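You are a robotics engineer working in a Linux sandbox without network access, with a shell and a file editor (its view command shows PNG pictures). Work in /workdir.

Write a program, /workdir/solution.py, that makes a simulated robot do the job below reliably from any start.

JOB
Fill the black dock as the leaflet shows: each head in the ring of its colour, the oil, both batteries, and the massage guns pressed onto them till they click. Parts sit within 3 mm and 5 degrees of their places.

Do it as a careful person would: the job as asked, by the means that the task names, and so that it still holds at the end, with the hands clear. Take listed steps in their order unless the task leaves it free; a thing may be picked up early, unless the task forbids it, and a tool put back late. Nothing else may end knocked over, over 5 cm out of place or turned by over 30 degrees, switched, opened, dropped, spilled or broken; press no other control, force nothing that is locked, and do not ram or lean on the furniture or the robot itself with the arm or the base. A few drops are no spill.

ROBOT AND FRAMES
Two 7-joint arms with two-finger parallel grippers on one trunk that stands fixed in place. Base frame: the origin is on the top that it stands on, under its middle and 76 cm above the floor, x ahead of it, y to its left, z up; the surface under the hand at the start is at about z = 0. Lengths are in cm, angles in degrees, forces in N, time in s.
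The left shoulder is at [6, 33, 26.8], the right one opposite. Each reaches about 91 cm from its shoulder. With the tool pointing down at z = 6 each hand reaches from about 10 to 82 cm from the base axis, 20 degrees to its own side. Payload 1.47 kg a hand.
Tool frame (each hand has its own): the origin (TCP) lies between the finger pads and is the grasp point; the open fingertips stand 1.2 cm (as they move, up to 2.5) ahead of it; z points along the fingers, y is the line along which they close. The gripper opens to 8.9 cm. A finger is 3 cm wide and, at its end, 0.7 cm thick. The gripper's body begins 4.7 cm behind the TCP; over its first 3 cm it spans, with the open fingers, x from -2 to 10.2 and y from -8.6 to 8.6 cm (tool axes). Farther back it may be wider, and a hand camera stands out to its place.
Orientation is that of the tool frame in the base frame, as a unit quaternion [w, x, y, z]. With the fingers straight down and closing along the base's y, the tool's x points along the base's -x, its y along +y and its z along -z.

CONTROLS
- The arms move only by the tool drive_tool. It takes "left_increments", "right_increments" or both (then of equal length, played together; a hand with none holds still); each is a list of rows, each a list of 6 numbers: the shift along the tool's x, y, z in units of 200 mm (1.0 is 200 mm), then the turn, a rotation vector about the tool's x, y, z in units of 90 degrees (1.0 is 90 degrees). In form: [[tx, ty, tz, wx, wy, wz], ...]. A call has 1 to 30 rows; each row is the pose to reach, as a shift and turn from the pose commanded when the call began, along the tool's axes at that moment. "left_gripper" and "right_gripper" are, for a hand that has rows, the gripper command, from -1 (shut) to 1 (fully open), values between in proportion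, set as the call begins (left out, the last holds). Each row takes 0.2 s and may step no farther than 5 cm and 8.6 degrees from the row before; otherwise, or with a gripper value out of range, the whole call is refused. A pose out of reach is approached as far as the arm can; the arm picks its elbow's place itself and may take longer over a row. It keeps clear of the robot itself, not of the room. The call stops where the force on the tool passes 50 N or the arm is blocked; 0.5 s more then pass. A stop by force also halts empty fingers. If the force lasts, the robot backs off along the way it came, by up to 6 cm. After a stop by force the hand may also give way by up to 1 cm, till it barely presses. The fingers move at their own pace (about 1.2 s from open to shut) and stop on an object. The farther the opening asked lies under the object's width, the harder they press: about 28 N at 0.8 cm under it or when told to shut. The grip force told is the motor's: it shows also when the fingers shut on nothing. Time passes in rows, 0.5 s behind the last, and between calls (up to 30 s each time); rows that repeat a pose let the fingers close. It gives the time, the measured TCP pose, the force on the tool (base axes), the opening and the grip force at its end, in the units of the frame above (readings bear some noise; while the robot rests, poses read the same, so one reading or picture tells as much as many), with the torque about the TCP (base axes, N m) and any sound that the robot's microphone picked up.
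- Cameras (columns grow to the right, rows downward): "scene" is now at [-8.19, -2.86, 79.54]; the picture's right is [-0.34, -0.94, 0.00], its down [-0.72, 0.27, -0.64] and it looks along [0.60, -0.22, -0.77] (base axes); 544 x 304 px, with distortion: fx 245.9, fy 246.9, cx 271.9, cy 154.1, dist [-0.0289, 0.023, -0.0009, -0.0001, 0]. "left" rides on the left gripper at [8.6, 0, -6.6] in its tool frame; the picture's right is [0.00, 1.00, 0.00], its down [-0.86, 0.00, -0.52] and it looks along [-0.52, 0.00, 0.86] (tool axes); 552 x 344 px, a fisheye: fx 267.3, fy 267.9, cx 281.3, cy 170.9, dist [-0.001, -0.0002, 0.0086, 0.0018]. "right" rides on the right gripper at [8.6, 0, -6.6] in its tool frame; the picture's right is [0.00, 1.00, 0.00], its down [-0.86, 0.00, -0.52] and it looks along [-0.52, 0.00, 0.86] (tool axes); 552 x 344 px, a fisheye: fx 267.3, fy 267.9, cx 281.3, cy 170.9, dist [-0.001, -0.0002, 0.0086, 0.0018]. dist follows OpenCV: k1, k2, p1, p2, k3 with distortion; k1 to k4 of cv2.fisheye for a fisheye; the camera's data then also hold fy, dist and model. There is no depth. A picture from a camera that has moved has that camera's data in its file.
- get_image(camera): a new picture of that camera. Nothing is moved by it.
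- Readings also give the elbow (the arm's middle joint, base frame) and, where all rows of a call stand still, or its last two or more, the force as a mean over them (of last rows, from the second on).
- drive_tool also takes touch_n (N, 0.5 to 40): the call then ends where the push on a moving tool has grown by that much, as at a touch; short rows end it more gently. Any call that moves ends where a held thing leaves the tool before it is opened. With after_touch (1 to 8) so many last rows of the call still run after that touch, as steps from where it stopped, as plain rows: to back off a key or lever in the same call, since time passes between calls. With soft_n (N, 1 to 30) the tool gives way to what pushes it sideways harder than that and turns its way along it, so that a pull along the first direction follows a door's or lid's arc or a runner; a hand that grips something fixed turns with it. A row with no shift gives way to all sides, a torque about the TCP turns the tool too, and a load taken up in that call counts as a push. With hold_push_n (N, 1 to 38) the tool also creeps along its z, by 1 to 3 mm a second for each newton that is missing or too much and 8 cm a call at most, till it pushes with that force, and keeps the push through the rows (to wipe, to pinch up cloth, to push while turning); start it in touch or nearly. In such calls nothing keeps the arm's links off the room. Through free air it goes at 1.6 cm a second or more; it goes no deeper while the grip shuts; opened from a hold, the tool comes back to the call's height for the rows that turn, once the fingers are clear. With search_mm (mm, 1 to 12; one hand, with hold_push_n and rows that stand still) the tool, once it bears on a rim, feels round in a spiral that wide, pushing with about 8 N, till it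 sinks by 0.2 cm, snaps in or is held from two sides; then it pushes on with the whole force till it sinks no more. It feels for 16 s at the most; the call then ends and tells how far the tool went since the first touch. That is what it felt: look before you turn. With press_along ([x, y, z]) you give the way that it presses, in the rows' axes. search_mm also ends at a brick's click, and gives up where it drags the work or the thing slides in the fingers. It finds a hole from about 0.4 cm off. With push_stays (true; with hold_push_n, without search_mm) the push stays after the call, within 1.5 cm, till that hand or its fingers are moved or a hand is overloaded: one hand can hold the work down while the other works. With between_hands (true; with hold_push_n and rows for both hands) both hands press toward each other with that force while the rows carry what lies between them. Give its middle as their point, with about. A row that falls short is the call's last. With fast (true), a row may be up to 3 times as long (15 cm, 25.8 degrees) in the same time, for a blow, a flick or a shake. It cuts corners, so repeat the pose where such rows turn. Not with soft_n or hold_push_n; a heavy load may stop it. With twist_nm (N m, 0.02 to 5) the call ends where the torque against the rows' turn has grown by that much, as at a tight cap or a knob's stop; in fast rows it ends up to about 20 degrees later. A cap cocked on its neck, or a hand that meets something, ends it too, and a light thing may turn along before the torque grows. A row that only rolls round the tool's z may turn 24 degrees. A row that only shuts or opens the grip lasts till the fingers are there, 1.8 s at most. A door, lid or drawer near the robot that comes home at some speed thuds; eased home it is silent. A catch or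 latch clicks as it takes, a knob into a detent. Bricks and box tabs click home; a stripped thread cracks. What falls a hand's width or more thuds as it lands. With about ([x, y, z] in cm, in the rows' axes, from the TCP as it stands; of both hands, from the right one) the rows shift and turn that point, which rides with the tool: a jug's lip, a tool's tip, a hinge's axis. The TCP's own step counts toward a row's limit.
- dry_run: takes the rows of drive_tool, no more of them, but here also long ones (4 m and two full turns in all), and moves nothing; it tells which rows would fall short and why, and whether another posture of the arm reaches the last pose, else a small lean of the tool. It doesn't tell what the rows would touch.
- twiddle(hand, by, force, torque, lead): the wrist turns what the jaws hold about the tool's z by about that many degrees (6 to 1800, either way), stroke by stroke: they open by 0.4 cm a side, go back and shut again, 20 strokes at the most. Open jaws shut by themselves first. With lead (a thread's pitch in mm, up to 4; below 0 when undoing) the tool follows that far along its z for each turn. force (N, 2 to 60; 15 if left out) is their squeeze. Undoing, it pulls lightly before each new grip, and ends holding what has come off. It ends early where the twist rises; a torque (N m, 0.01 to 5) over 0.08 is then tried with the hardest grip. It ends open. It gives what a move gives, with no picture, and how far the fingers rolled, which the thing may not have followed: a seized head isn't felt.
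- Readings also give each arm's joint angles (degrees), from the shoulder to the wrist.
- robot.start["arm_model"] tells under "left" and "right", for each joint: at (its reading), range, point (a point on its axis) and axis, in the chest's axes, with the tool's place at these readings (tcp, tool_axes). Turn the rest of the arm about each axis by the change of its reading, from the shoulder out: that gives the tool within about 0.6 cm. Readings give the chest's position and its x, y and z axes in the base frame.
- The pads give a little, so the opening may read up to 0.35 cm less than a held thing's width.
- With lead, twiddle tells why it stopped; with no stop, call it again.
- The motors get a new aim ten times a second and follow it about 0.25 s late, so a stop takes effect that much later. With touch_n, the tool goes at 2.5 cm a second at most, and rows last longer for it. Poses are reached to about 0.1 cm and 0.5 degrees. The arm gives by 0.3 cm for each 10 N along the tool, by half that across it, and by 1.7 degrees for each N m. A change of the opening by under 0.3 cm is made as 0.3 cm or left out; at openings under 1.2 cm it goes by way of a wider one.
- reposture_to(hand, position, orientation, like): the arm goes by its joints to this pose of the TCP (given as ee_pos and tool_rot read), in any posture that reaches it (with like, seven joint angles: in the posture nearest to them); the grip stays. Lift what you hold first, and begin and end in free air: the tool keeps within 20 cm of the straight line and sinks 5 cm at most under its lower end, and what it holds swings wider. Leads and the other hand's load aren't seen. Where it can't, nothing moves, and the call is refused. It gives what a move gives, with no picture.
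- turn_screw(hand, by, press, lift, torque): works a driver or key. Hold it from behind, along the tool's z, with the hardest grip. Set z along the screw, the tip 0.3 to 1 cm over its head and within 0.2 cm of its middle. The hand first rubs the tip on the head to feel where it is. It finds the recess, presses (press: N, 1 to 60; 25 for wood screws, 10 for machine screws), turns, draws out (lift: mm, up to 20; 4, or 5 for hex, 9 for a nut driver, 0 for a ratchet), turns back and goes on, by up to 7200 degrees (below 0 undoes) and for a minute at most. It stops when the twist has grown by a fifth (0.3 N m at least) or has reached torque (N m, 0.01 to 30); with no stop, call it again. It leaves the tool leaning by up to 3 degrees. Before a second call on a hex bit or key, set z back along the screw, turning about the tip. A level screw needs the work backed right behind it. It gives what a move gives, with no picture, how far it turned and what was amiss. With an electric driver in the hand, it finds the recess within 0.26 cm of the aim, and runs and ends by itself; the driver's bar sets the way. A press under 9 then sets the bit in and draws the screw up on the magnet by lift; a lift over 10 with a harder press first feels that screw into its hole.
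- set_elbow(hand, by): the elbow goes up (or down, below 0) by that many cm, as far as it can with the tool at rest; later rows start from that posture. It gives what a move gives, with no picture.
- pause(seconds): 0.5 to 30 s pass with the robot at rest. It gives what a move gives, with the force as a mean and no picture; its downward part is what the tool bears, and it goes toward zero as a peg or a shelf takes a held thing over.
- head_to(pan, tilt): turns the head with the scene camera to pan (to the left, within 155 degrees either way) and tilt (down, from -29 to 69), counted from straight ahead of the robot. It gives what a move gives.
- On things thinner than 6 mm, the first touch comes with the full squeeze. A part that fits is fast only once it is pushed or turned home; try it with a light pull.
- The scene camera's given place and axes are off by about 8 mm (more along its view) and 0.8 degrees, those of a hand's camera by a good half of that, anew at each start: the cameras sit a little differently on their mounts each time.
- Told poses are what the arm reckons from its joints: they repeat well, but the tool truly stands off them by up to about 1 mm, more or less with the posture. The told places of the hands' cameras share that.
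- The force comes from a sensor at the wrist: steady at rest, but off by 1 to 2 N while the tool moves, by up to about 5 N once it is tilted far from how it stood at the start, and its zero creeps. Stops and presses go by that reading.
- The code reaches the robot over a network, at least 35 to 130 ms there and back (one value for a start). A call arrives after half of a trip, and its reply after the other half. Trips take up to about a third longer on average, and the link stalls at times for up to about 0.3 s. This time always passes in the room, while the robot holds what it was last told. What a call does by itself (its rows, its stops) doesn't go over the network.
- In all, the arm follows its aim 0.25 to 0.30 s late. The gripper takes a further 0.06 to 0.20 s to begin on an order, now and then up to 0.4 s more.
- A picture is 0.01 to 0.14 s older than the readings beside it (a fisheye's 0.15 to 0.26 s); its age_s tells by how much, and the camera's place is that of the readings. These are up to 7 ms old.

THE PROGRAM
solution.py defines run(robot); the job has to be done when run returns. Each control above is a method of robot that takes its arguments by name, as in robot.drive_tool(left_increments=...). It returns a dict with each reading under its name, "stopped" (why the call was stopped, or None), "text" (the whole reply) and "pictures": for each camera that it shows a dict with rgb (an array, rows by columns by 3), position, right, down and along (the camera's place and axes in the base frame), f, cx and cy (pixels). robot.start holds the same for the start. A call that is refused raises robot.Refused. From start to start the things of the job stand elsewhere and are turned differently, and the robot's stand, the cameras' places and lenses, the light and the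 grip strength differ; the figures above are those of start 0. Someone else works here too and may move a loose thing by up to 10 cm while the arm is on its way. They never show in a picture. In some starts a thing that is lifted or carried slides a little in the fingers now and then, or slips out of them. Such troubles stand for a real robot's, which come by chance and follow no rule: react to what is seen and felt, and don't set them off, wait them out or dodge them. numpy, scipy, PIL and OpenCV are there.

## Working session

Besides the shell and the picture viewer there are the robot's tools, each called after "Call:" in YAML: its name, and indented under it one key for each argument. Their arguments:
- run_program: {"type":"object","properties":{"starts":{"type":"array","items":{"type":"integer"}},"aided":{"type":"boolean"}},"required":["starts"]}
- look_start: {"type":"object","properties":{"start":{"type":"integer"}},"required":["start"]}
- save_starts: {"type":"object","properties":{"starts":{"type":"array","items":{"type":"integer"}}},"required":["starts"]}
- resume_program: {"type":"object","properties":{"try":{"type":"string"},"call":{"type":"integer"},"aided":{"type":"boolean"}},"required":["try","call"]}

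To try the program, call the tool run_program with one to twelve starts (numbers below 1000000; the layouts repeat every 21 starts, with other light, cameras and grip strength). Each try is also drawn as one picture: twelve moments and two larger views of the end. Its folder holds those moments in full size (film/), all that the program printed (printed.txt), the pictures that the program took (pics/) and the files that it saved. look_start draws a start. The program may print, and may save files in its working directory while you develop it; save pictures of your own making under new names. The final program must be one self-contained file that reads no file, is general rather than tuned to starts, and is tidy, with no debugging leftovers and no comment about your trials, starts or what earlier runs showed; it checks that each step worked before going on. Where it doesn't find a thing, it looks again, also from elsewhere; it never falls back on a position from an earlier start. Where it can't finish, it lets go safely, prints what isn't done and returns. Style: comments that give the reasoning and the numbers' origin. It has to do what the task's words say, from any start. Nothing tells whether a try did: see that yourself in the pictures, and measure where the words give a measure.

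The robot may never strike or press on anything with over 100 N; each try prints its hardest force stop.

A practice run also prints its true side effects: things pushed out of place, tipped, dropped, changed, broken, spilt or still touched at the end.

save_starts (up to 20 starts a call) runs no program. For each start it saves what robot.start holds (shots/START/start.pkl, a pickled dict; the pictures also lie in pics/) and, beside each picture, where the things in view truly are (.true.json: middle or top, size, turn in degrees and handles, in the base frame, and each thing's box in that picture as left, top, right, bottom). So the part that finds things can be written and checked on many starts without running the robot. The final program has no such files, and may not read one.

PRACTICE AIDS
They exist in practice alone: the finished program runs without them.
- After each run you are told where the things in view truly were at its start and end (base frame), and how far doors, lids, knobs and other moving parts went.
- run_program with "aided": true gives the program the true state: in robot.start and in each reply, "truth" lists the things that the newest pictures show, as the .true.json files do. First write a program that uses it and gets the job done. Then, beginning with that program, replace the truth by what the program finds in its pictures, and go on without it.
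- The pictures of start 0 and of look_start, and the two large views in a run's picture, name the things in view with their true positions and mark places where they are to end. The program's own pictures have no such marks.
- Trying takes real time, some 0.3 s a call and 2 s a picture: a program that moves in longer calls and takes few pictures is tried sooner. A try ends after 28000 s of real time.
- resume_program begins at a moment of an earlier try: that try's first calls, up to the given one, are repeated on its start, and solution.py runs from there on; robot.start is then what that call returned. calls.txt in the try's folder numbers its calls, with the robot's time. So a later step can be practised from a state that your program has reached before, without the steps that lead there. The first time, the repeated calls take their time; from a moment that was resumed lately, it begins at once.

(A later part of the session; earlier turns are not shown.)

```bash
cd /workdir; cat src/d_vision.py
```

```text
# ---------------------------------------------------------------------------------------------
# Seeing with the hand cameras. Colours tell roughly where a thing is; fitting its outline to the
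# picture's edges then places it to a few tenths of a millimetre.
# ---------------------------------------------------------------------------------------------

# Hue from, hue to and least saturation of the bright colours. The table's wood has a hue of
# about 38 and a saturation under 0.5.
HUES = {'red': (-20, 12, 0.4), 'orange': (12, 36, 0.62), 'yellow': (36, 70, 0.58),
        'green': (95, 156, 0.3), 'teal': (156, 198, 0.28), 'blue': (200, 245, 0.36),
        'purple': (248, 315, 0.24)}
LABELS = ['unseen', 'wood', 'black', 'dark', 'light', 'white', *HUES]
# How well each label of a pixel goes with a thing's colour, in light and in shade.
LOOKS = {'black': {'black': 1, 'dark': 0.6}, 'slate': {'dark': 1, 'black': 0.8, 'light': 0.3},
         'grey': {'light': 1, 'white': 1, 'dark': 1}, 'tray': {'light': 1, 'white': 1, 'dark': 0.7},
         'steel': {'light': 1, 'white': 1, 'dark': 1, 'black': 1, 'wood': 0.5},
         'white': {'white': 1, 'light': 0.8, 'dark': 0.3},
         'paper': {'light': 1, 'white': 1, 'dark': 0.7, 'black': 0.5},
         **{colour: {colour: 1} for colour in HUES}}
MATCH = {colour: np.array([looks.get(label, 0) for label in LABELS]) for colour, looks in LOOKS.items()}
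LIT_WOOD = np.array([1.0, 0.89, 0.69])      # the table's colour where the grey trays look grey
TABLE = ((20, -95), (76, 45))               # the part of the table that the arms can work on
FIELD = 295                                 # pixels from the centre: beyond is the fisheye's rim


def balanced(picture):
    """The picture freed of its camera's cast and exposure, with the lit wood as the reference."""
    rgb = picture.astype(np.float32) / 255
    hue, saturation, value = cv2.split(cv2.cvtColor(rgb, cv2.COLOR_RGB2HSV))
    wood = rgb[(abs(hue - 40) < 20) & (abs(saturation - 0.38) < 0.22) & (value > 0.2)]
    if len(wood) < 2000:
        return rgb / 0.55
    lit = np.median(wood[wood[:, 0] >= np.percentile(wood[:, 0], 60)], axis=0)
    return rgb * (LIT_WOOD / lit).astype(np.float32)


def label_pixels(rgb):
    hue, saturation, value = cv2.split(cv2.cvtColor(cv2.GaussianBlur(rgb, (0, 0), 0.7),
                                                    cv2.COLOR_RGB2HSV))
    # A white part is hardly lighter than a tray, so it is told by outshining what lies round it.
    around = cv2.medianBlur(np.clip(value * 150, 0, 255).astype(np.uint8), 81) / 150
    tests = {colour: ((hue - low) % 360 < high - low) & (saturation > least) & (value > 0.16)
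             for colour, (low, high, least) in HUES.items()}
    tests.update(black=value < 0.3, wood=(abs(hue - 38) < 25) & (saturation > 0.21),
                 dark=value < 0.6, white=value > 1.14 * around)
    return np.select(list(tests.values()), [LABELS.index(name) for name in tests],
                     LABELS.index('light'))


class View:
    """A picture from a hand's camera, with what that hand hides in it."""

    def __init__(self, picture, arm):
        self.arm, self.tool = arm, arm.tool
        self.rgb = balanced(picture['rgb'])
        self.labels = label_pixels(self.rgb)
        axes = Rotation.from_matrix(np.array([picture[k] for k in ('right', 'down', 'along')]).T)
        self.told = pose(picture['position'], axes.as_matrix())
        self.focal = np.array([picture['f'], picture['fy']])
        self.middle = np.array([picture['cx'], picture['cy']])
        self.lens = np.array(picture['dist'], float)
        self.blockers = [Thing('fingers', arm.tool, gripper(round(arm.opening * 10))[0])]
        if arm.load:
            self.blockers.append(Thing(arm.load.kind, arm.tool @ arm.hold))

    @property
    def camera(self):
        return self.told @ self.arm.mount

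    @property
    def eye(self):
        return self.camera[:3, 3]

    def project(self, points):
        local = apply(inverse(self.camera), points)
        off_axis = np.hypot(local[..., 0], local[..., 1]) + 1e-9
        angle = np.arctan2(off_axis, local[..., 2])
        bent = angle * np.polyval([*self.lens[::-1], 1], angle * angle)
        return local[..., :2] * (bent / off_axis)[..., None] * self.focal + self.middle

    def rays(self, pixels):
        flat = (pixels - self.middle) / self.focal
        bent = np.linalg.norm(flat, axis=1, keepdims=True)
        angle = bent / np.polyval([*self.lens[::-1], 1], bent * bent)
        return np.c_[unit(flat) * np.sin(angle), np.cos(angle)] @ self.camera[:3, :3].T

    def shows(self, pixels):
        # The gripper's body fills the lowest rows.
        height, width = self.labels.shape
        return ((pixels > 5).all(-1) & (pixels < (width - 6, height - 20)).all(-1)
                & (np.linalg.norm(pixels - self.middle, axis=-1) < FIELD))

    def labels_at(self, points):
        pixels = self.project(points)
        shown = self.shows(pixels)
        x, y = np.moveaxis(np.where(shown[..., None], pixels + 0.5, 0).astype(int), -1, 0)
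        return self.labels[y, x] * shown

    def cast(self, points, things):
        """Where the line of sight to each point first meets a thing: distance, solid, colour."""
        rays = unit(points - self.eye)
        depth = np.full(len(rays), np.inf)
        solids = np.full(len(rays), None)
        for thing in things:
            to_centre = thing.centre - self.eye
            near = np.flatnonzero(to_centre @ to_centre - (rays @ to_centre) ** 2
                                  < thing.shape.radius ** 2)
            if len(near):
                eye, local = apply(inverse(thing.pose), self.eye), rays[near] @ thing.pose[:3, :3]
                for solid in thing.shape.solids:
                    entry = solid.entry(eye, local)
                    nearer = entry < depth[near]
                    depth[near[nearer]], solids[near[nearer]] = entry[nearer], solid
        return depth, solids, np.array([s.colour if s else 'nothing' for s in solids], object)

    def scene_for(self, thing, scene):
        hand = self.blockers[:1] if thing is self.arm.load else self.blockers
        return [thing] + hand + [other for other in scene if other is not thing]

    def outline(self, thing, scene):
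        """Points where the thing's visible colours end, the outward normals there, the colours."""
        eye = apply(inverse(thing.pose), self.eye)
        points, normals, owners = [], [], []
        for solid in thing.shape.solids:
            sight = unit(solid.centre - eye)
            across = unit(np.cross(sight, (0.3, 0.5, 0.8)))
            rays = solid.corners - eye
            flat = (rays @ np.c_[across, np.cross(sight, across)]
                    / np.maximum(rays @ sight, 1e-3)[:, None])
            starts = solid.corners[cv2.convexHull(flat.astype(np.float32), returnPoints=False)[:, 0]]
            ends = np.roll(starts, -1, 0)
            planes = np.cross(unit(starts - eye), unit(ends - eye))
            lengths = np.linalg.norm(planes, axis=1) * self.focal[0]
            total = np.cumsum(lengths)
            at = np.arange(0, total[-1], max(2.5, total[-1] / 130))
            side = np.searchsorted(total, at, 'right')
            part = ((total[side] - at) / lengths[side])[:, None]
            points.append(starts[side] * part + ends[side] * (1 - part))
            normals.append(unit(planes[side]) * -np.sign(planes[side] @ sight)[:, None])
            owners += [solid] * len(side)
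        points = apply(thing.pose, np.vstack(points))
        normals, owners = np.vstack(normals) @ thing.pose[:3, :3].T, np.array(owners)
        shown = self.shows(self.project(points))
        points, normals, owners = points[shown], normals[shown], owners[shown]
        pixel = normals * np.linalg.norm(points - self.eye, axis=1, keepdims=True) / self.focal[0]
        _, solids, colours = self.cast(np.r_[points - 0.7 * pixel, points + 2 * pixel],
                                       self.scene_for(thing, scene))
        inside, outside = np.split(colours, 2)
        keep = ((solids[:len(points)] == owners) & (inside != outside) & (outside != 'robot')
                & (inside != '') & (outside != ''))
        return points[keep], normals[keep], inside[keep]

    def edges(self, points, normals, colours, reach):
        """Seeks an edge along each normal, within reach pixels, that has the colour on its inside.

        Returns its offset in pixels, its strength, and the pixels that a cm makes there.
        """
        pixels = self.project(points)
        outward = (self.project(points + 0.01 * normals) - pixels) / 0.01
        scale = np.linalg.norm(outward, axis=1)
        outward /= scale[:, None]
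        offsets = np.arange(-reach - 2.25, reach + 2.3, 0.5)
        line = pixels[:, None] + outward[:, None] * offsets[:, None]
        sideways = outward[:, None, ::-1] * (1, -1)
        profile = sum(cv2.remap(self.rgb, (line + k * sideways).astype(np.float32), None,
                                cv2.INTER_CUBIC) for k in (-1, 0, 1)) / 3
        strength = np.linalg.norm(profile[:, 3:] - profile[:, :-3], axis=2)
        labels = cv2.remap(self.labels.astype(np.uint8), line.astype(np.float32), None,
                           cv2.INTER_NEAREST)
        inside = np.take_along_axis(np.array([MATCH[colour] for colour in colours]), labels, 1)
        offsets = offsets[:-3] + 0.75
        behind = inside[:, np.maximum(np.arange(len(offsets)) - 2, 0)]
        merit = strength * (0.25 + behind) * np.exp(-0.8 * (offsets / reach) ** 2)
        rows, best = np.arange(len(points)), merit.argmax(1)
        for _ in range(3):
            best = np.clip(best, 1, len(offsets) - 2)
            before, peak, after = (strength[rows, best + k] for k in (-1, 0, 1))
            found = offsets[best] + 0.5 * np.clip(
                0.5 * (before - after) / np.minimum(before - 2 * peak + after, -1e-6), -1, 1)
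            best = best + (after > peak) - (before > peak).astype(int)
        return found, peak, scale


def nudge(change):
    return pose(change[:3], Rotation.from_rotvec(change[3:]).as_matrix())


class Belief:
    """Where a thing is expected, and how far it may be off: cm and degrees along the given axes."""

    def __init__(self, thing, shifts, turns, axes=np.eye(3), centre=None):
        self.thing, self.expected = thing, thing.pose
        self.pivot = thing.shape.centre if centre is None else centre
        self.weights = np.kron(np.eye(2), axes.T) / np.r_[shifts, np.radians(turns)][:, None]

    def error(self):
        return np.r_[apply(self.thing.pose, self.pivot) - apply(self.expected, self.pivot),
                     spin(self.thing.pose @ inverse(self.expected))]


def sliding(thing):
    return Belief(thing, (2, 2, 0.02), (0.1, 0.1, 15))


def tumbled(thing):
    return Belief(thing, (2, 2, 1), (15, 15, 15))


# The hands' cameras sit some 0.4 cm and 0.5 degrees off their told places.
MOUNT_WEIGHTS = np.diag(1 / np.r_[[0.4] * 3, np.radians([0.5] * 3)])
EDGE_NOISE = 1.0    # pixels; well above one point's scatter, as neighbours share their errors


def fit(beliefs, views, scene, reaches=(8, 5, 3, 2), calibrate=None):
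    """Moves things till their outlines lie on the pictures' edges (Gauss-Newton).

    calibrate: an arm whose camera's mount is fitted along with them.
    """
    size = 6 * len(beliefs) + 6
    for reach in reaches:
        slopes, offsets, weights = [np.zeros((0, size))], [[]], [[]]
        priors, errors = np.eye(size), np.zeros(size)
        for i, belief in enumerate(beliefs):
            own = slice(6 * i, 6 * i + 6)
            priors[own, own], errors[own] = belief.weights, belief.error()
            pivot = apply(belief.thing.pose, belief.pivot)
            for view in views:
                points, normals, colours = view.outline(belief.thing, scene)
                if len(points) == 0:
                    continue
                offset, strength, scale = view.edges(points, normals, colours, reach)
                slope = np.zeros((len(points), size))
                slope[:, own] = np.c_[normals, np.cross(points - pivot, normals)]
                if view.arm is calibrate:
                    axes = view.camera[:3, :3]
                    slope[:, -6:] = -np.c_[normals @ axes, np.cross(points - view.eye, normals) @ axes]
                slopes.append(slope * scale[:, None])
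                offsets.append(offset)
                weights.append(np.clip(strength / 0.2, 0, 1) ** 2 / EDGE_NOISE ** 2)
        if calibrate:
            priors[-6:, -6:] = MOUNT_WEIGHTS
            errors[-6:] = np.r_[calibrate.mount[:3, 3], spin(calibrate.mount)]
        slopes, offsets, weights = np.vstack(slopes), np.hstack(offsets), np.hstack(weights)
        stiffness, change = priors.T @ priors, np.zeros(size)
        for width in np.geomspace(reach, max(reach / 6, 0.5), 6):
            trust = slopes.T * weights / (1 + ((offsets - slopes @ change) / width) ** 2)
            change = np.linalg.solve(trust @ slopes + stiffness, trust @ offsets - stiffness @ errors)
        for belief, step in zip(beliefs, change.reshape(-1, 6)):
            pivot = pose(apply(belief.thing.pose, belief.pivot))
            belief.thing.move_to(pivot @ nudge(step) @ inverse(pivot) @ belief.thing.pose)
        if calibrate:
            calibrate.mount = calibrate.mount @ nudge(change[-6:])


def judge(thing, views, scene):
    """How well the pictures bear a thing out (0 to 1), and the share of it that they best show."""
    points, normals, colours = thing.shape.marks
    points, normals = apply(thing.pose, points), normals @ thing.pose[:3, :3].T
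    matches, hits, shown = [], [], 0
    for view in views:
        facing = np.sum(normals * unit(view.eye - points), 1) > 0.3
        labels = view.labels_at(points)
        depth = view.cast(points, view.scene_for(thing, scene))[0]
        seen = facing & (labels > 0) & (depth > np.linalg.norm(points - view.eye, axis=1) - 0.1)
        shown = max(shown, seen.sum() / max(facing.sum(), 1))
        matches += [MATCH[colour][label] for colour, label in zip(colours[seen], labels[seen])]
        outline = view.outline(thing, scene)
        if len(outline[0]):
            offset, strength, scale = view.edges(*outline, 3)
            hits += list((abs(offset) < 0.7 + 0.04 * scale) & (strength > 0.07))
    if not matches or not hits:
        return 0, 0
    return np.mean(matches) * np.mean(hits), shown


def colour_scores(shape, poses, views):
    """For many poses at once: do the shape's colours show, and does its key colour end with it?"""
    points, normals, colours = shape.marks
    world = np.einsum('hij,nj->hni', poses[:, :3, :3], points) + poses[:, None, :3, 3]
    outward = np.einsum('hij,nj->hni', poses[:, :3, :3], normals)
    match = np.array([MATCH[colour] for colour in colours])
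    key = colours == shape.key
    gain, spill, seen, rims = np.zeros((4, len(poses)))
    for view in views:
        facing = np.einsum('hni,hi->hn', outward, unit(view.eye - apply_all(poses, shape.centre)))
        labels = view.labels_at(world)
        weight = np.maximum(facing, 0) * (labels > 0)
        gain += (match[np.arange(len(points)), labels] * weight).sum(1)
        seen += weight.sum(1) + 0.3 * (np.maximum(facing, 0) - weight).sum(1)
        beside = view.labels_at(world[:, key] + 1.5 * shape.spacing * outward[:, key])
        rim = (facing[:, key] < 0.35) & (facing[:, key] > -0.6) & (beside > 0)
        spill += ((MATCH[shape.key][beside] == 1) & rim).sum(1)
        rims += rim.sum(1)
    return gain / (seen + 1e-6) - 0.5 * spill / (rims + 1)


def guesses(shape, rest, view, scene):
    """Poses in which the shape, lying so, would put its key colour on unexplained pixels of it."""
    points, normals, colours = shape.skin
    keyed = (colours == shape.key) & ((normals @ rest[:3, :3].T)[:, 2] > 0.2)
    anchor = apply(rest, (points[keyed] if keyed.any() else points).mean(0))
    height = anchor[2] - apply(rest, shape.corners)[:, 2].min()
    rays = view.rays(np.argwhere(MATCH[shape.key][view.labels] == 1)[:, ::-1])
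    rays = rays[rays[:, 2] < -0.3]
    spots = view.eye + rays * (height - view.eye[2]) / rays[:, 2:]
    spots = spots[((spots[:, :2] > TABLE[0]) & (spots[:, :2] < TABLE[1])).all(1)]
    spots = spots[np.unique(np.round(spots / shape.spacing / 2), axis=0, return_index=True)[1]]
    met = view.cast(spots, view.blockers + scene)[2]
    spots = spots[(met != shape.key) & (met != 'robot')]
    # Parts stand on a tray, on the table or on the dock.
    floors = floor_under(spots, scene) * (shape.radius < 10)
    spots += (spots - view.eye) * (floors / (height - view.eye[2]))[:, None]
    upright = abs(rest[2, 2]) > 0.99
    yaws = np.arange(0, (shape.period if upright else 360) or 1, 15)
    poses = np.array([turn(Z, yaw) @ pose(-anchor) @ rest for yaw in yaws])
    poses = np.repeat(poses[None], len(spots), 0)
    poses[..., :3, 3] += spots[:, None]
    return poses.reshape(-1, 4, 4)
```

```bash
cd /workdir; cat tools/dev.py tools/collect.py
```

```text
import pickle,sys,glob,time,os
for f in sorted(glob.glob('/workdir/src/[a-z]_*.py')): exec(compile(open(f).read(),f,'exec'))
np.set_printoptions(precision=2,suppress=True,linewidth=200)
NAME={'massage gun dock':'dock','massage oil bottle':'oil','gun battery':'battery','massage gun':'gun','massage gun dock leaflet':'leaflet'}
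def kind_of(n): return NAME.get(n) or ('tray' if n.endswith('parts tray') else n.split()[0] if n.endswith('massage head') else None)
class FakeArm:
    def __init__(s,side): s.side=side; s.mount=np.eye(4); s.load=None
def load(f,arms):
    d=pickle.load(open(f,'rb')); a=arms[d['side']]; a.tool=d['tool']; a.opening=d['opening']
    a.load=Thing(d['load'],d['tool']@d['hold']) if d.get('load') else None; a.hold=d.get('hold')
    v=View(d['pic'],a); v.d=d; v.name=os.path.basename(f); return v
def true_things(views):
    T={}
    for v in views:
        for t in v.d['truth']:
            k=kind_of(t['name'])
            if k:
                c=SHAPES[k].centre*[1,1,0]+[0,0,t['size'][2]/2]
                th=Thing(k,pose(t['centre'])@turn(Z,t['yaw'])@pose(-c)); th.t=t; T[k,tuple(t['centre'])]=th
    return list(T.values())
def overlay(v,things,s=2,scene=None):
    im=cv2.resize(np.clip(v.rgb[:,:,::-1]*170,0,255).astype(np.uint8),None,fx=s,fy=s,interpolation=cv2.INTER_CUBIC)
    for t in things:
        P=v.outline(t,scene or things)[0]
        for u in (v.project(P)+.5)*s-.5: cv2.circle(im,tuple(np.round(u).astype(int)),0 if s<3 else 1,(255,0,255),-1)
    return im
PAL=np.array([(255,0,255),(90,140,170),(0,0,0),(70,70,70),(160,160,160),(255,255,255),(0,0,255),(0,128,255),(0,255,255),(0,200,0),(180,180,0),(255,60,0),(200,0,140)],np.uint8)
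def tile(ims,cols,out='/workdir/v/a.png'):
    h=max(i.shape[0] for i in ims); w=max(i.shape[1] for i in ims); rows=(len(ims)+cols-1)//cols
    M=np.zeros((rows*h,cols*w,3),np.uint8)
    for k,i in enumerate(ims): M[k//cols*h:k//cols*h+i.shape[0],k%cols*w:k%cols*w+i.shape[1]]=i
    cv2.imwrite(out,M)
def showm(a): return '%s %s'%(a.mount[:3,3],np.degrees(spin(a.mount)))
def crop(v,t,scene,s=5,n=330):
    im=overlay(v,[t],s,scene); c=((v.project(t.centre)+.5)*s).astype(int); im=cv2.copyMakeBorder(im,n,n,n,n,0)
    c=np.clip(c,0,np.array(v.labels.shape[::-1])*s)
    return im[c[1]+n//2:c[1]+n//2+n,c[0]+n//2:c[0]+n//2+n]
import pickle,sys
CAMERA=np.array([8.6,0,-6.6]); CAMERA_ALONG=np.array([-.517,0,.856])
def viewpoint(target,distance,yaw,pitch):
    axes=(turn(Z,yaw)@turn(Y,31.1-pitch)@DOWN)[:3,:3]
    return pose(np.array(target,float)-axes@(CAMERA_ALONG*distance+CAMERA),axes)
NAME={'massage gun dock':'dock','massage oil bottle':'oil','gun battery':'battery','massage gun':'gun','massage gun dock leaflet':'leaflet'}
def kind_of(n): return NAME.get(n) or ('tray' if n.endswith('parts tray') else n.split()[0] if n.endswith('massage head') else None)
def run(robot):
    sys.stdout=open('log.txt','w',buffering=1)
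    rd=dict(robot.start); L,R=Arm(robot,'left',rd),Arm(robot,'right',rd)
    for a in (L,R):
        a.unfold(); print(a.side,a.joints,a.tool[:3,3],rd['time'])
    T={}
    def note(r):
        for t in r['truth']:
            k=kind_of(t['name'])
            if k: T[k+('L' if k in('gun','battery','tray') and t['centre'][1]>-25 else '')]=t
    note(robot.start)
    def shot(a,tag,goal):
        things=[Thing(k.rstrip('L'),pose(t['centre'])@turn(Z,t['yaw'])@pose(-SHAPES[k.rstrip('L')].centre)) for k,t in T.items()]
        r=a.route(goal,Room(things),8.9)
        if not r: print('no route',tag); return
        a.go(r[0]); print(tag,a.joints,np.round(r[1]-a.joints,1),rd['time'])
        a.call('pause',seconds=.5); r=robot.get_image(camera=a.side); note(r)
        pickle.dump(dict(pic=r['pictures'][a.side],truth=r['truth'],side=a.side,tool=a.tool,opening=a.opening),open(f'p_{tag}.pkl','wb'))
    shot(R,'o0',viewpoint((52,-30,0),44,180,10))
    shot(R,'o1',viewpoint((44,-12,0),44,180,22))
    c=np.array(T['dock']['centre'])+[0,0,1.4]
    for k,(d,yaw,pitch) in enumerate([(26,280,30),(23,200,10),(24,120,28),(27,55,15)]): shot(R,f'd{k}',viewpoint(c,d,yaw,pitch))
    c=np.array(T['tray']['centre'])+[0,0,3]
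    for k,(d,yaw,pitch) in enumerate([(28,100,25),(27,170,5),(28,240,25)]): shot(R,f'r{k}',viewpoint(c,d,yaw,pitch))
    R.go(R.route(R.home,Room([]),8.9)[0])
    shot(L,'l_',viewpoint((56,8,0),42,180,5))
    c=np.array(T['trayL']['centre'])+[0,0,3]
    for k,(d,yaw,pitch) in enumerate([(27,30,20),(28,100,25),(25,170,5),(28,250,25)]): shot(L,f'l{k}',viewpoint(c,d,yaw,pitch))
```

```bash
cd /workdir; ls runs runs/014_start23 shots | head -90; cat tools/pk.py; python tools/pk.py v/a.png 1 3 0 runs/014_start23/p_{o0,o1,d0,d1,d2,r0,r1,r2,l_,l0,l1,l2}.pkl
```

```text
runs:
002_start1
004_start0
005_start0
006_start2
007_start5
008_start0
009_start0
010_start0
011_start0
012_start0
013_start0
014_start20
014_start23
014_start26
014_start35
014_start39
014_start7

runs/014_start23:
calls.txt
film
film.png
log.txt
p_d0.pkl
p_d1.pkl
p_d2.pkl
p_d3.pkl
p_l0.pkl
p_l1.pkl
p_l2.pkl
p_l3.pkl
p_l_.pkl
p_o0.pkl
p_o1.pkl
p_r0.pkl
p_r1.pkl
p_r2.pkl
pics
printed.txt
solution.py

shots:
0
1
10
11
12
13
14
15
16
17
18
19
2
20
3
4
5
6
7
8
9
import sys,pickle,cv2,numpy as np
# pk.py out scale cols flip pkls...
out=sys.argv[1]; s=float(sys.argv[2]); cols=int(sys.argv[3]); flip=int(sys.argv[4]); ims=[]
for f in sys.argv[5:]:
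    crop=None
    if ':' in f:
        f,c=f.split(':'); crop=list(map(int,c.split(',')))
    im=pickle.load(open(f,'rb'))['pic']['rgb'][:,:,::-1]
    if crop: im=im[crop[1]:crop[3],crop[0]:crop[2]]
    if flip: im=im[::-1,::-1]
    ims.append(cv2.resize(im,None,fx=s,fy=s,interpolation=cv2.INTER_CUBIC if s>1 else cv2.INTER_AREA))
h=max(i.shape[0] for i in ims); w=max(i.shape[1] for i in ims)
rows=(len(ims)+cols-1)//cols
M=np.zeros((rows*h,cols*w,3),np.uint8)
for k,i in enumerate(ims): M[k//cols*h:k//cols*h+i.shape[0],k%cols*w:k%cols*w+i.shape[1]]=i
cv2.imwrite(out,M)
```

View /workdir/v/a.png

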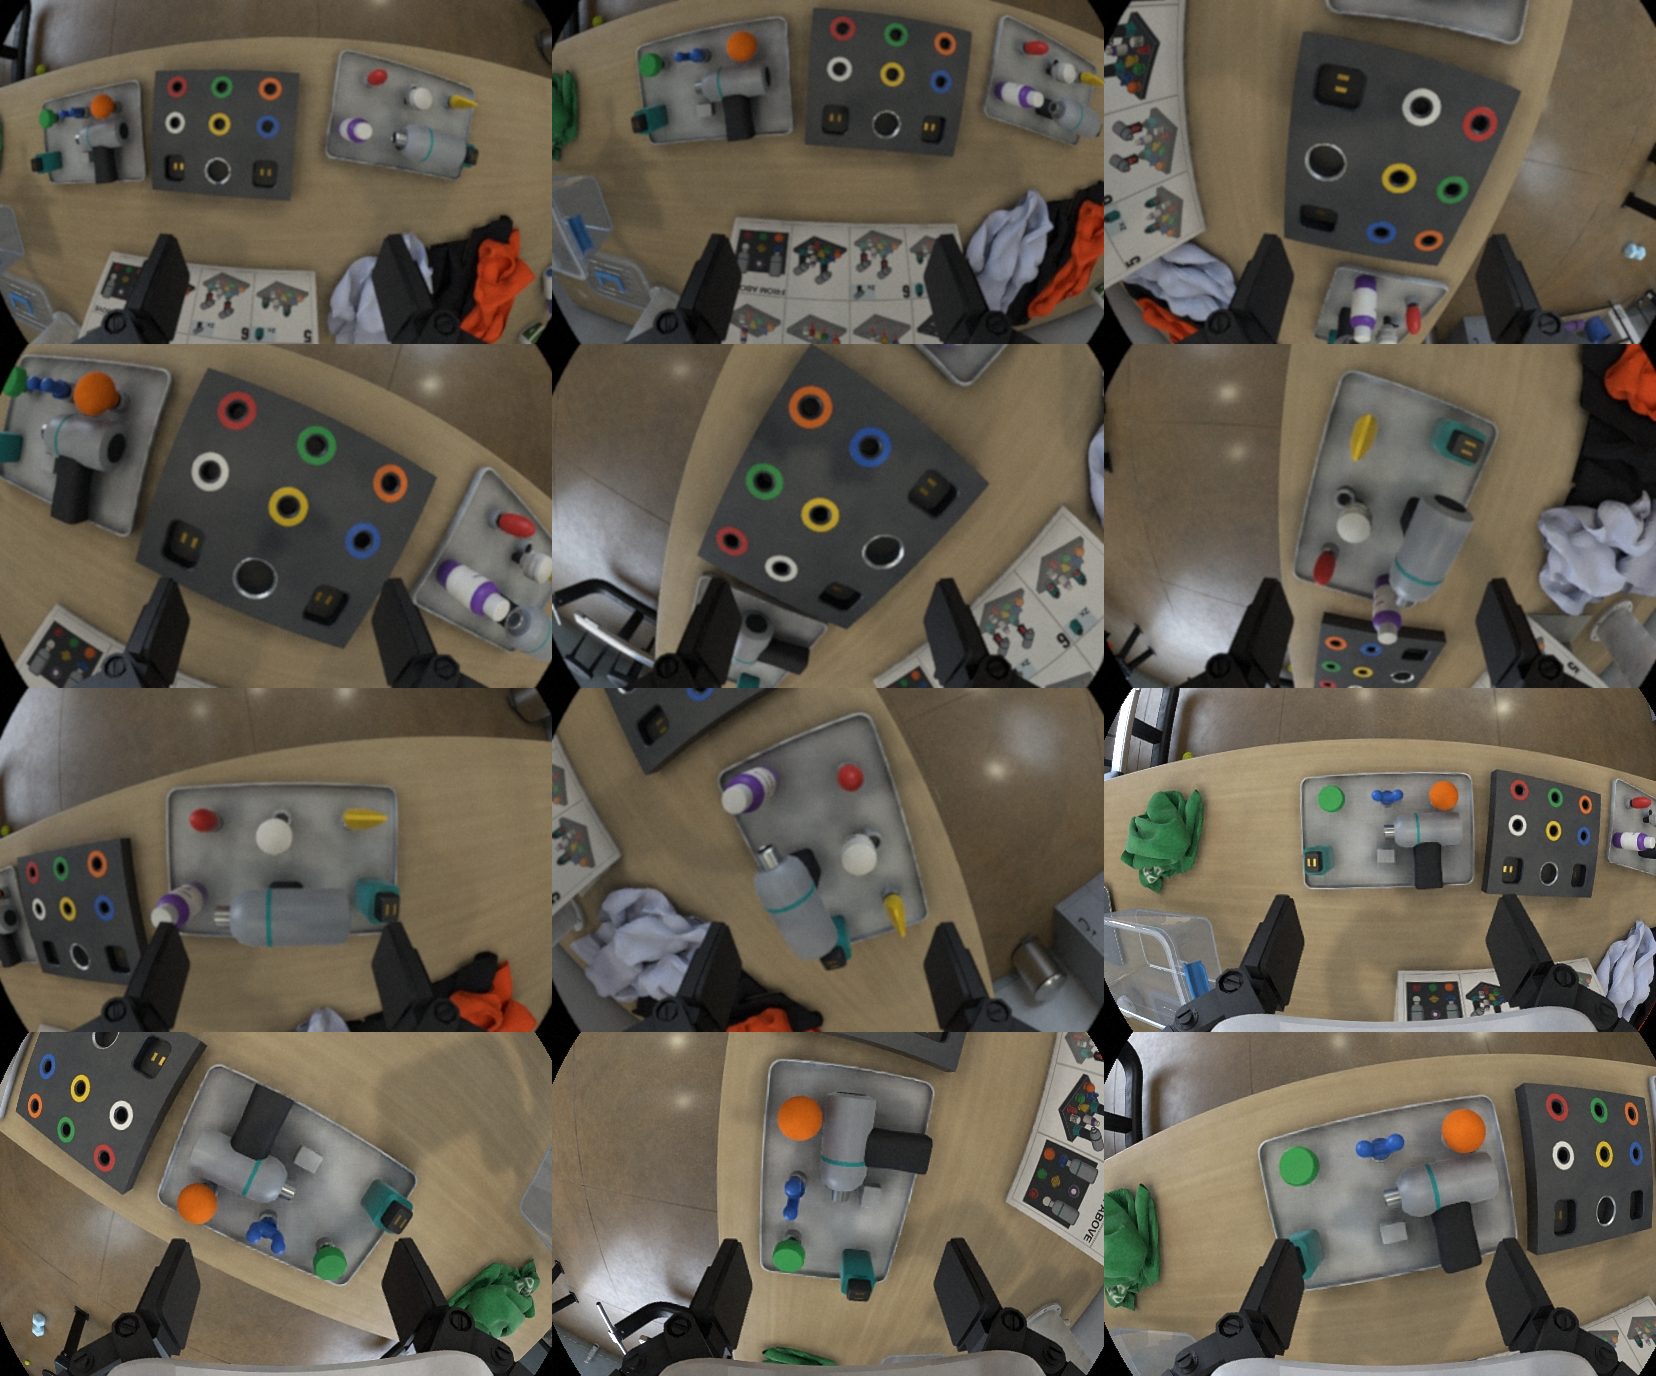

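```bash
cd /workdir; cat tools/shapefit.py | sed -n 1,50p; cat tools/lay.py; python tools/lay.py | cut -c1-260 | head -50
```

```text
exec(open('/workdir/tools/dev.py').read())
from scipy.optimize import least_squares
def hd(c,g,crown): return [lathe('black',[(0,.55),(.2,.7),(2.2,.7)]),lathe(c,[(2.2,1.1),(3.0,1.1)])]+crown
MODELS={
'wedge':(dict(w1=3.3,d1=2.1,w2=4.05,d2=1.35,w3=4.2,d3=.4,top=6.4),lambda g:hd('yellow',g,[loft('yellow',[(2.9,2.1,2.1),(4.0,g['w1'],g['d1']),(5.3,g['w2'],g['d2']),(g['top'],g['w3'],g['d3'],.15)])])),
'cushion':(dict(r=1.7,r3=1.62,top=6.15,z=3.25),lambda g:hd('white',g,[lathe('white',[(3.0,1.3),(g['z'],g['r']),(3.95,g['r']),(4.25,1.4)]),lathe('white',[(4.15,1.4),(4.45,g['r']),(5.15,g['r']),(5.45,1.4)]),lathe('white',[(5.35,1.4),(5.65,g['r3']),(g['top'],g['r3'])])])),
'bullet':(dict(z=3.85,r=1.2,h=2.95),lambda g:hd('red',g,[lathe('red',egg(g['z'],g['r'],g['h'],-20))])),
'ball':(dict(z=4.8,r=2.1),lambda g:hd('orange',g,[lathe('orange',egg(g['z'],g['r'],g['r'],-62)+egg(g['z'],g['r'],g['r'],-54))])),
'flat':(dict(z=3.5,r=1.87,top=5.2,rt=1.78),lambda g:hd('green',g,[lathe('green',[(3,1.1),(g['z'],g['r']),(g['top']-.1,g['r']),(g['top'],g['rt'])])])),
'fork':(dict(a=.85,z=3.4,r=.62,x=1.48,z2=4.1,r2=.65,zb=5.75,rb=.75),lambda g:hd('blue',g,[rod('blue',(-g['a'],0,g['z']),(g['a'],0,g['z']),g['r'])]+[s for k in(-1,1) for s in (rod('blue',(k*g['a'],0,g['z']),(k*g['x'],0,g['z2']),g['r']),rod('blue',(k*g['x'],0,g['z2']),(k*g['x'],0,5.7),g['r2']),lathe('blue',egg(g['zb'],g['rb'],g['rb']),pose((k*g['x'],0,0))))])),
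'oil':(dict(r=1.7,z1=2.5,z2=7.15,r3=1.68,r4=1.35,z5=8.45,rc=1.05,top=10.),lambda g:[lathe('purple',[(0,g['r']-.1),(.1,g['r']),(g['z1'],g['r'])]),lathe('white',[(g['z1'],g['r']),(g['z2'],g['r'])]),lathe('purple',[(g['z2'],g['r']),(7.5,g['r3']),(8.2,g['r4']),(g['z5'],.8)]),lathe('white',[(g['z5'],g['rc']),(g['top'],g['rc'])])]),
'battery':(dict(w=3.4,d=4.,c=.85,h=5.5,pw=2.2,pd=2.8,pc=.4,top=7.3,ch=.15),lambda g:[loft('teal',[(0,g['w'],g['d'],g['c']),(g['h'],g['w'],g['d'],g['c'])]),loft('black',[(g['h'],g['pw'],g['pd'],g['pc']),(g['top']-.2,g['pw'],g['pd'],g['pc']),(g['top'],g['pw']-2*g['ch'],g['pd']-2*g['ch'],g['pc'])])]),
'gun':(dict(w=3.5,d=4.05,c=.95,w2=3.15,d2=3.8,zb=8.6,rear=-5.2,r=2.5,b0=1.25,b1=1.7,n0=3.2,rn1=2.17,n2=4.75,rn2=1.47,rs=1.,tip=6.2,rc=1.5),lambda g:(lambda B:[loft('black',[(0,g['w'],g['d'],g['c']),(4.3,g['w2'],g['d2'],g['c'])]),loft('black',[(4.3,g['w2'],g['d2'],g['c']),(7.6,g['w'],g['d'],g['c'])]),lathe('grey',[(g['rear'],g['r']-.1),(g['rear']+.1,g['r']),(g['b0'],g['r'])],B),lathe('teal',[(g['b0'],g['r']),(g['b1'],g['r'])],B),lathe('grey',[(g['b1'],g['r']),(g['n0'],g['r']),(4.05,g['rn1']),(g['n2'],g['rn2'])],B),lathe('steel',[(g['n2'],g['rs']),(g['tip'],g['rs'])],B),lathe('black',[(g['rear']-.03,g['rc']),(g['rear'],g['rc'])],B)])(pose((0,0,g['zb']))@turn(X,90))),
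'tray':(dict(w=27.2,d=17.7,h=1.3,wb=27.3,db=17.8),lambda g:[loft('tray',[(0,g['wb'],g['db'],1.2),(.4,g['wb'],g['db'],1.2)])]+[s for k in(-1,1) for s in(block('tray',(-12.8,12.8),(k*8.4,k*g['d']/2),(.4,g['h'])),block('tray',(k*13.1,k*g['w']/2),(-8.1,8.1),(.4,g['h'])))]),
'dock':(dict(x=11.8,y=10.,ro=1.68,ri=1.,col=7.5,r1=-1.4,r2=-7.2,wy=6.,wi=1.85),lambda g:[block('slate',(-g['x'],g['x']),(-g['y'],g['y']),(0,2.8))]+[s for k,xy in RINGS.items() for at in [pose((np.sign(xy[0])*g['col'],g['r1'] if xy[1]>-3 else g['r2'],2.8))] for s in(lathe(SHAPES[k].key,[(0,g['ro']),(.02,g['ro'])],at),lathe('black',[(0,g['ri']),(.04,g['ri'])],at))]+SHAPES['dock'].solids[13:]),
}
OBS=[]
for d in sorted(glob.glob('/workdir/runs/014_*')):
    arms={s:FakeArm(s) for s in('left','right')}
    V={os.path.basename(f)[2:-4]:load(f,arms) for f in sorted(glob.glob(d+'/p_*.pkl'))}
    T=true_things(V.values()); up=[t for t in T if not t.t['tilt'] and t.kind!='leaflet']
    for t in up:
        if t.kind=='tray': t.pose[2,3]=0
    for side,tags in(('right','dro'),('left','l')):
        own=[t for t in up if (t.centre[1]<-12)==(side=='right')]
        OBS.append((arms[side],[v for k,v in V.items() if k[0] in tags],[Belief(t,(.04,.04,.005),(.1,.1,.4)) for t in own],up))

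def q2m(q): return Rotation.from_quat([q[1],q[2],q[3],q[0]]).as_matrix()
D='/workdir/runs/011_start0/p_%s.pkl'; arms={s:FakeArm(s) for s in('left','right')}
def old(n,side):
    d=pickle.load(open(D%n,'rb')); a=arms[side]; l=d['last']; a.tool=pose(l[side+'_ee_pos'],q2m(l[side+'_tool_rot'])); a.opening=l[side+'_width']
    v=View(d['pic'],a); v.d=d; v.name='p_x'+n; v.rt=pose(l['right_ee_pos'],q2m(l['right_tool_rot'])); return v
VR=[old(f'{k}{i}','right') for k in('dr','tr') for i in range(6)]; VL=[old(f'tl{i}','left') for i in range(7)]+[old(f'dl{i}','left') for i in range(2)]
up=[t for t in true_things(VR+VL) if t.kind!='leaflet']
for t in up:
    if t.kind=='tray': t.pose[2,3]=0
dock=[t for t in up if t.kind=='dock']
OBS.append((arms['right'],VR,[Belief(t,(.04,.04,.005),(.1,.1,.4)) for t in up if t.centre[1]<-12],up))
OBS.append((arms['left'],VL,[Belief(t,(.04,.04,.005),(.1,.1,.4)) for t in up if t.centre[1]>-12 or t.kind=='dock'],up))
class Carried(View):
    @property
    def camera(s): return inverse(s.rt)@s.told@s.arm.mount
for k in ('cushion','wedge','bullet','oil','battery','gun','ball','fork'):
    t=min([t for t in up if t.kind==k],key=lambda t:t.centre[1]); at=old(k+'_at','right')
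    h=Thing(k,inverse(at.rt)@t.pose); vs=[old(k+'_held','right')]+[old(f'{k}_{i}','left') for i in range(4)]
    for v in vs:
        v.__class__=Carried; v.blockers=[Thing('fingers',np.eye(4),gripper(round(v.d['last']['right_width']*10))[0])]
    OBS.append((None,vs,[Belief(h,(.3,.3,.2),(2,2,3))],[h]))

for rounds in range(4):
import json,pickle,sys,numpy as np
def things(s):
    seen={}
    for c in ['scene','right','left']:
        for t in json.load(open(f'shots/{s}/pics/000_{c}.true.json'))['things']:
            seen[(t['name'],tuple(t['centre']))]=t
    return [seen[k] for k in sorted(seen)]
if __name__=='__main__':
  for s in range(21):
    T=things(s); st=pickle.load(open(f'shots/{s}/start.pkl','rb'))
    def f(t): return '%s(%.0f,%.0f%s|%d%s)'%(t['name'].replace('massage ','').replace(' head','').replace('gun parts ','').replace('gun dock leaflet','leaf').replace('gun battery','bat').replace(' bottle','').replace('gun dock','dock').replace('left ','').replace('right ',''),t['centre'][0],t['centre'][1],',z%.1f'%t['centre'][2] if t.get('tilt') else '',t['yaw'],' T%d'%t['tilt'] if t.get('tilt') else '')
    print(s,'L',st['left_ee_pos'],'R',st['right_ee_pos'],'\n   ',' '.join(f(t) for t in T if 'massage' in t['name'] or 'gun' in t['name']))
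0 L [50.97, 0.11, 32.71] R [37.05, -44.94, 35.5] 
    ball(62,-5|94) bullet(64,-47|87) cushion(62,-52|107) flat(61,11|94) fork(59,3|142) bat(52,13|94) bat(54,-65|87) tray(58,-55|87) gun(53,2|4) gun(54,-55|177) dock(51,-27|10) leaf(24,-12|96) oil(55,-44|87) tray(57,3|94) wedge(63,-63|87)
1 L [46.27, -0.68, 34.75] R [48.4, -45.35, 32.84] 
    ball(65,2|95) bullet(66,-43|92) cushion(66,-54|92) flat(63,18|95) fork(64,10|95) bat(54,20|95) bat(58,-62|92) tray(62,-51|92) gun(53,4|-100) gun(58,-51|-178) dock(53,-21|81) leaf(26,-15|96) oil(58,-41|92) tray(59,10|95) wedge(67,-59|92)
2 L [46.14, 3.45, 22.64] R [41.82, -43.17, 28.17] 
    ball(65,0|92) bullet(68,-45|81) cushion(65,-52|58) flat(64,16|92) fork(64,8|92) bat(55,18|92) bat(56,-61|81) tray(62,-52|81) gun(57,3,z3.0|4 T91) gun(58,-51|171) dock(59,-20|86) leaf(25,-14|88) oil(60,-41|81) tray(60,8|92) wedge(65,-60|81)
3 L [46.32, 0.06, 32.09] R [47.1, -43.08, 32.47] 
    ball(66,-2|92) bullet(66,-42|95) cushion(67,-50|95) flat(66,14|92) fork(64,5|-152) bat(57,17|92) bat(59,-62|95) tray(62,-51|95) gun(57,6|2) gun(58,-51|-175) dock(62,-22|91) leaf(29,-7|84) oil(57,-41|95) tray(61,6|92) wedge(68,-58|95)
4 L [48.91, 2.47, 27.63] R [24.31, -68.55, 33.42] 
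    ball(67,-0|90) bullet(66,-39|92) cushion(66,-50|-166) flat(67,16|90) fork(64,9|112) bat(58,18|90) bat(58,-58|92) gun(58,-48|-178) gun(58,8|0) dock(55,-18|-1) leaf(24,-12|93) oil(57,-37|92) tray(62,8|90) wedge(67,-55|92)
5 L [38.94, -4.68, 28.04] R [43.03, -41.04, 28.36] 
    ball(68,-4|93) bullet(65,-47|98) cushion(66,-55|98) flat(67,12|93) fork(66,2|-100) bat(58,14|93) bat(59,-67|98) tray(61,-56|98) gun(57,-1|85) gun(57,-56|-172) dock(59,-26|85) leaf(31,-15|77) oil(56,-46|98) tray(63,3|93) wedge(67,-63|98)
6 L [46.27, -0.8, 34.16] R [39.42, -41.56, 28.18] 
    ball(66,2|98) bullet(67,-41|89) cushion(67,-49|89) flat(64,18|98) fork(64,10|98) bat(54,19|98) bat(58,-60|89) tray(62,-49|89) gun(56,4,z3.0|-30 T92) gun(58,-49|179) dock(56,-21|90) leaf(26,-12|85) oil(58,-39|89) tray(60,9|98) wedge(66,-57|89)
7 L [43.0, 48.42, 22.61] R [37.41, -35.25, 34.02] 
    ball(67,-0|90) bullet(66,-42|98) cushion(67,-50|98) flat(67,16|90) fork(67,10|9) bat(58,18|90) bat(60,-61|98) gun(58,8|0) gun(58,-51|-172) dock(56,-19|90) oil(57,-41|98) wedge(68,-58|98)
8 L [46.25, 2.34, 29.91] R [43.53, -43.3, 25.38] 
    ball(67,-1|94) bullet(66,-44|93) cushion(66,-49|117) flat(66,15|94) fork(66,7|94) bat(57,17|94) bat(59,-63|93) tray(62,-52|93) gun(58,6|4) gun(58,-52|-177) dock(55,-22|12) leaf(24,-9|90) oil(58,-42|93) tray(62,6|94) wedge(67,-60|93)
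9 L [46.25, 3.04, 35.46] R [24.25, -68.64, 29.31] 
    ball(67,-0|90) bullet(67,-42|90) cushion(67,-50|90) flat(67,16|90) fork(64,6|-129) bat(58,-60|90) bat(58,18|90) gun(58,-50|180) gun(58,8|0) dock(60,-20|-5) leaf(28,-9|81) oil(58,-39|90) wedge(67,-58|90)
10 L [54.93, 3.29, 26.41] R [47.5, -43.0, 26.7] 
    ball(68,2|97) bullet(68,-46|84) cushion(67,-54|84) flat(66,17|97) fork(67,10|97) bat(57,-63|84) bat(57,19|97) tray(62,-53|84) gun(58,-53|174) gun(58,8|7) dock(54,-18|-3) leaf(25,-16|98) oil(59,-42|84) tray(62,9|97) wedge(66,-62|84)
11 L [46.18, 3.07, 34.53] R [46.25, -46.64, 26.51] 
    ball(66,-1|92) bullet(67,-44|88) cushion(66,-49|13) flat(66,14|92) fork(66,7|92) bat(57,17|92) bat(58,-62|88) tray(62,-52|88) gun(57,6|2) gun(58,-52|178) dock(57,-20|178) leaf(23,-14|88) oil(58,-41|88) tray(61,6|92) wedge(66,-60|88)
12 L [46.23, 0.87, 34.05] R [44.21, -45.51, 29.36] 
    ball(66,-5|88) bullet(67,-47|95) cushion(65,-52|107) flat(66,11|88) fork(66,3|88) bat(57,14|88) bat(60,-66|95) tray(63,-55|95) gun(57,4|-2) gun(59,-56|-175) dock(61,-26|83) leaf(27,-12|86) oil(58,-45|95) tray(61,3|88) wedge(68,-63|95)
13 L [38.82, -5.26, 32.49] R [38.86, -50.94, 28.62] 
    ball(61,-5|85) bullet(61,-49|91) cushion(59,-58|-35) flat(62,11|85) fork(62,3|85) bat(53,-67|91) bat(54,14|85) tray(57,-57|91) gun(52,-1,z3.0|-26 T92) gun(53,-57|-179) dock(56,-26|86) leaf(25,-16|83) oil(53,-46|91) tray(57,3|85) wedge(62,-65|91)
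14 L [46.28, 0.54, 33.74] R [43.38, -40.15, 32.44] 
    ball(64,-1|90) bullet(67,-42|90) cushion(66,-47|-123) flat(64,15|90) fork(64,7|90) bat(56,17|90) bat(58,-60|90) tray(62,-50|90) gun(58,-50|180) gun(58,1,z2.6|61 T85) dock(57,-21|86) leaf(23,-8|96) oil(58,-39|90) tray(60,7|90) wedge(67,-58|90)
15 L [54.11, 5.75, 27.49] R [23.93, -68.73, 31.13] 
    ball(66,1|86) bullet(66,-42|93) cushion(65,-48|176) flat(66,17|86) fork(64,10|141) bat(58,-61|93) bat(58,20|86) gun(57,9|-4) gun(57,-50|-177) dock(55,-20|93) oil(57,-40|93) tray(61,9|86) wedge(67,-58|93)
16 L [38.91, 4.61, 32.41] R [45.85, -47.41, 26.05] 
    ball(65,2|87) bullet(66,-44|93) cushion(65,-50|-81) flat(66,18|87) fork(66,10|87) bat(57,21|87) bat(58,-63|93) tray(61,-53|93) gun(57,6,z3.0|-20 T92) gun(57,-53|-177) dock(62,-20|95) leaf(26,-7|88) oil(57,-42|93) wedge(66,-60|93)
17 L [51.88, 2.0, 29.42] R [38.01, -51.19, 35.58] 
    ball(67,-4|91) bullet(66,-50|88) cushion(66,-58|88) flat(66,12|91) fork(67,4|91) bat(57,-68|88) bat(58,14|91) gun(57,-57|178) gun(58,3|1) dock(59,-26|95) leaf(28,-16|96) oil(58,-47|88) tray(62,4|91) wedge(66,-66|88)
18 L [39.09, 2.81, 32.4] R [45.8, -44.87, 26.83] 
    ball(66,-1|92) bullet(66,-41|83) cushion(64,-51|-27) flat(66,15|92) fork(66,7|92) bat(55,-58|83) bat(57,17|92) tray(61,-49|83) gun(55,-44|-96) gun(57,7|2) dock(58,-20|-5) leaf(26,-15|100) oil(58,-38|83) tray(61,7|92) wedge(64,-57|83)
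19 L [46.11, -4.07, 22.58] R [21.61, -69.85, 34.01] 
    ball(66,-6|88) bullet(66,-46|93) cushion(67,-54|93) flat(66,10|88) fork(64,1|-166) bat(58,13|88) bat(59,-64|93) gun(57,2|-2) gun(58,-54|-177) dock(58,-26|89) leaf(23,-18|88) oil(58,-44|93) tray(61,2|88) wedge(67,-62|93)
20 L [46.23, -1.71, 30.96] R [29.42, -78.96, 33.15] 
    ball(67,1|90) bullet(67,-42|89) cushion(67,-50|89) flat(67,17|90) fork(67,9|90) bat(58,-60|89) bat(58,19|90) gun(58,9|0) gun(58,-50|179) dock(60,-21|-81) leaf(23,-9|85) oil(58,-39|89) tray(62,9|90) wedge(67,-58|89)
```

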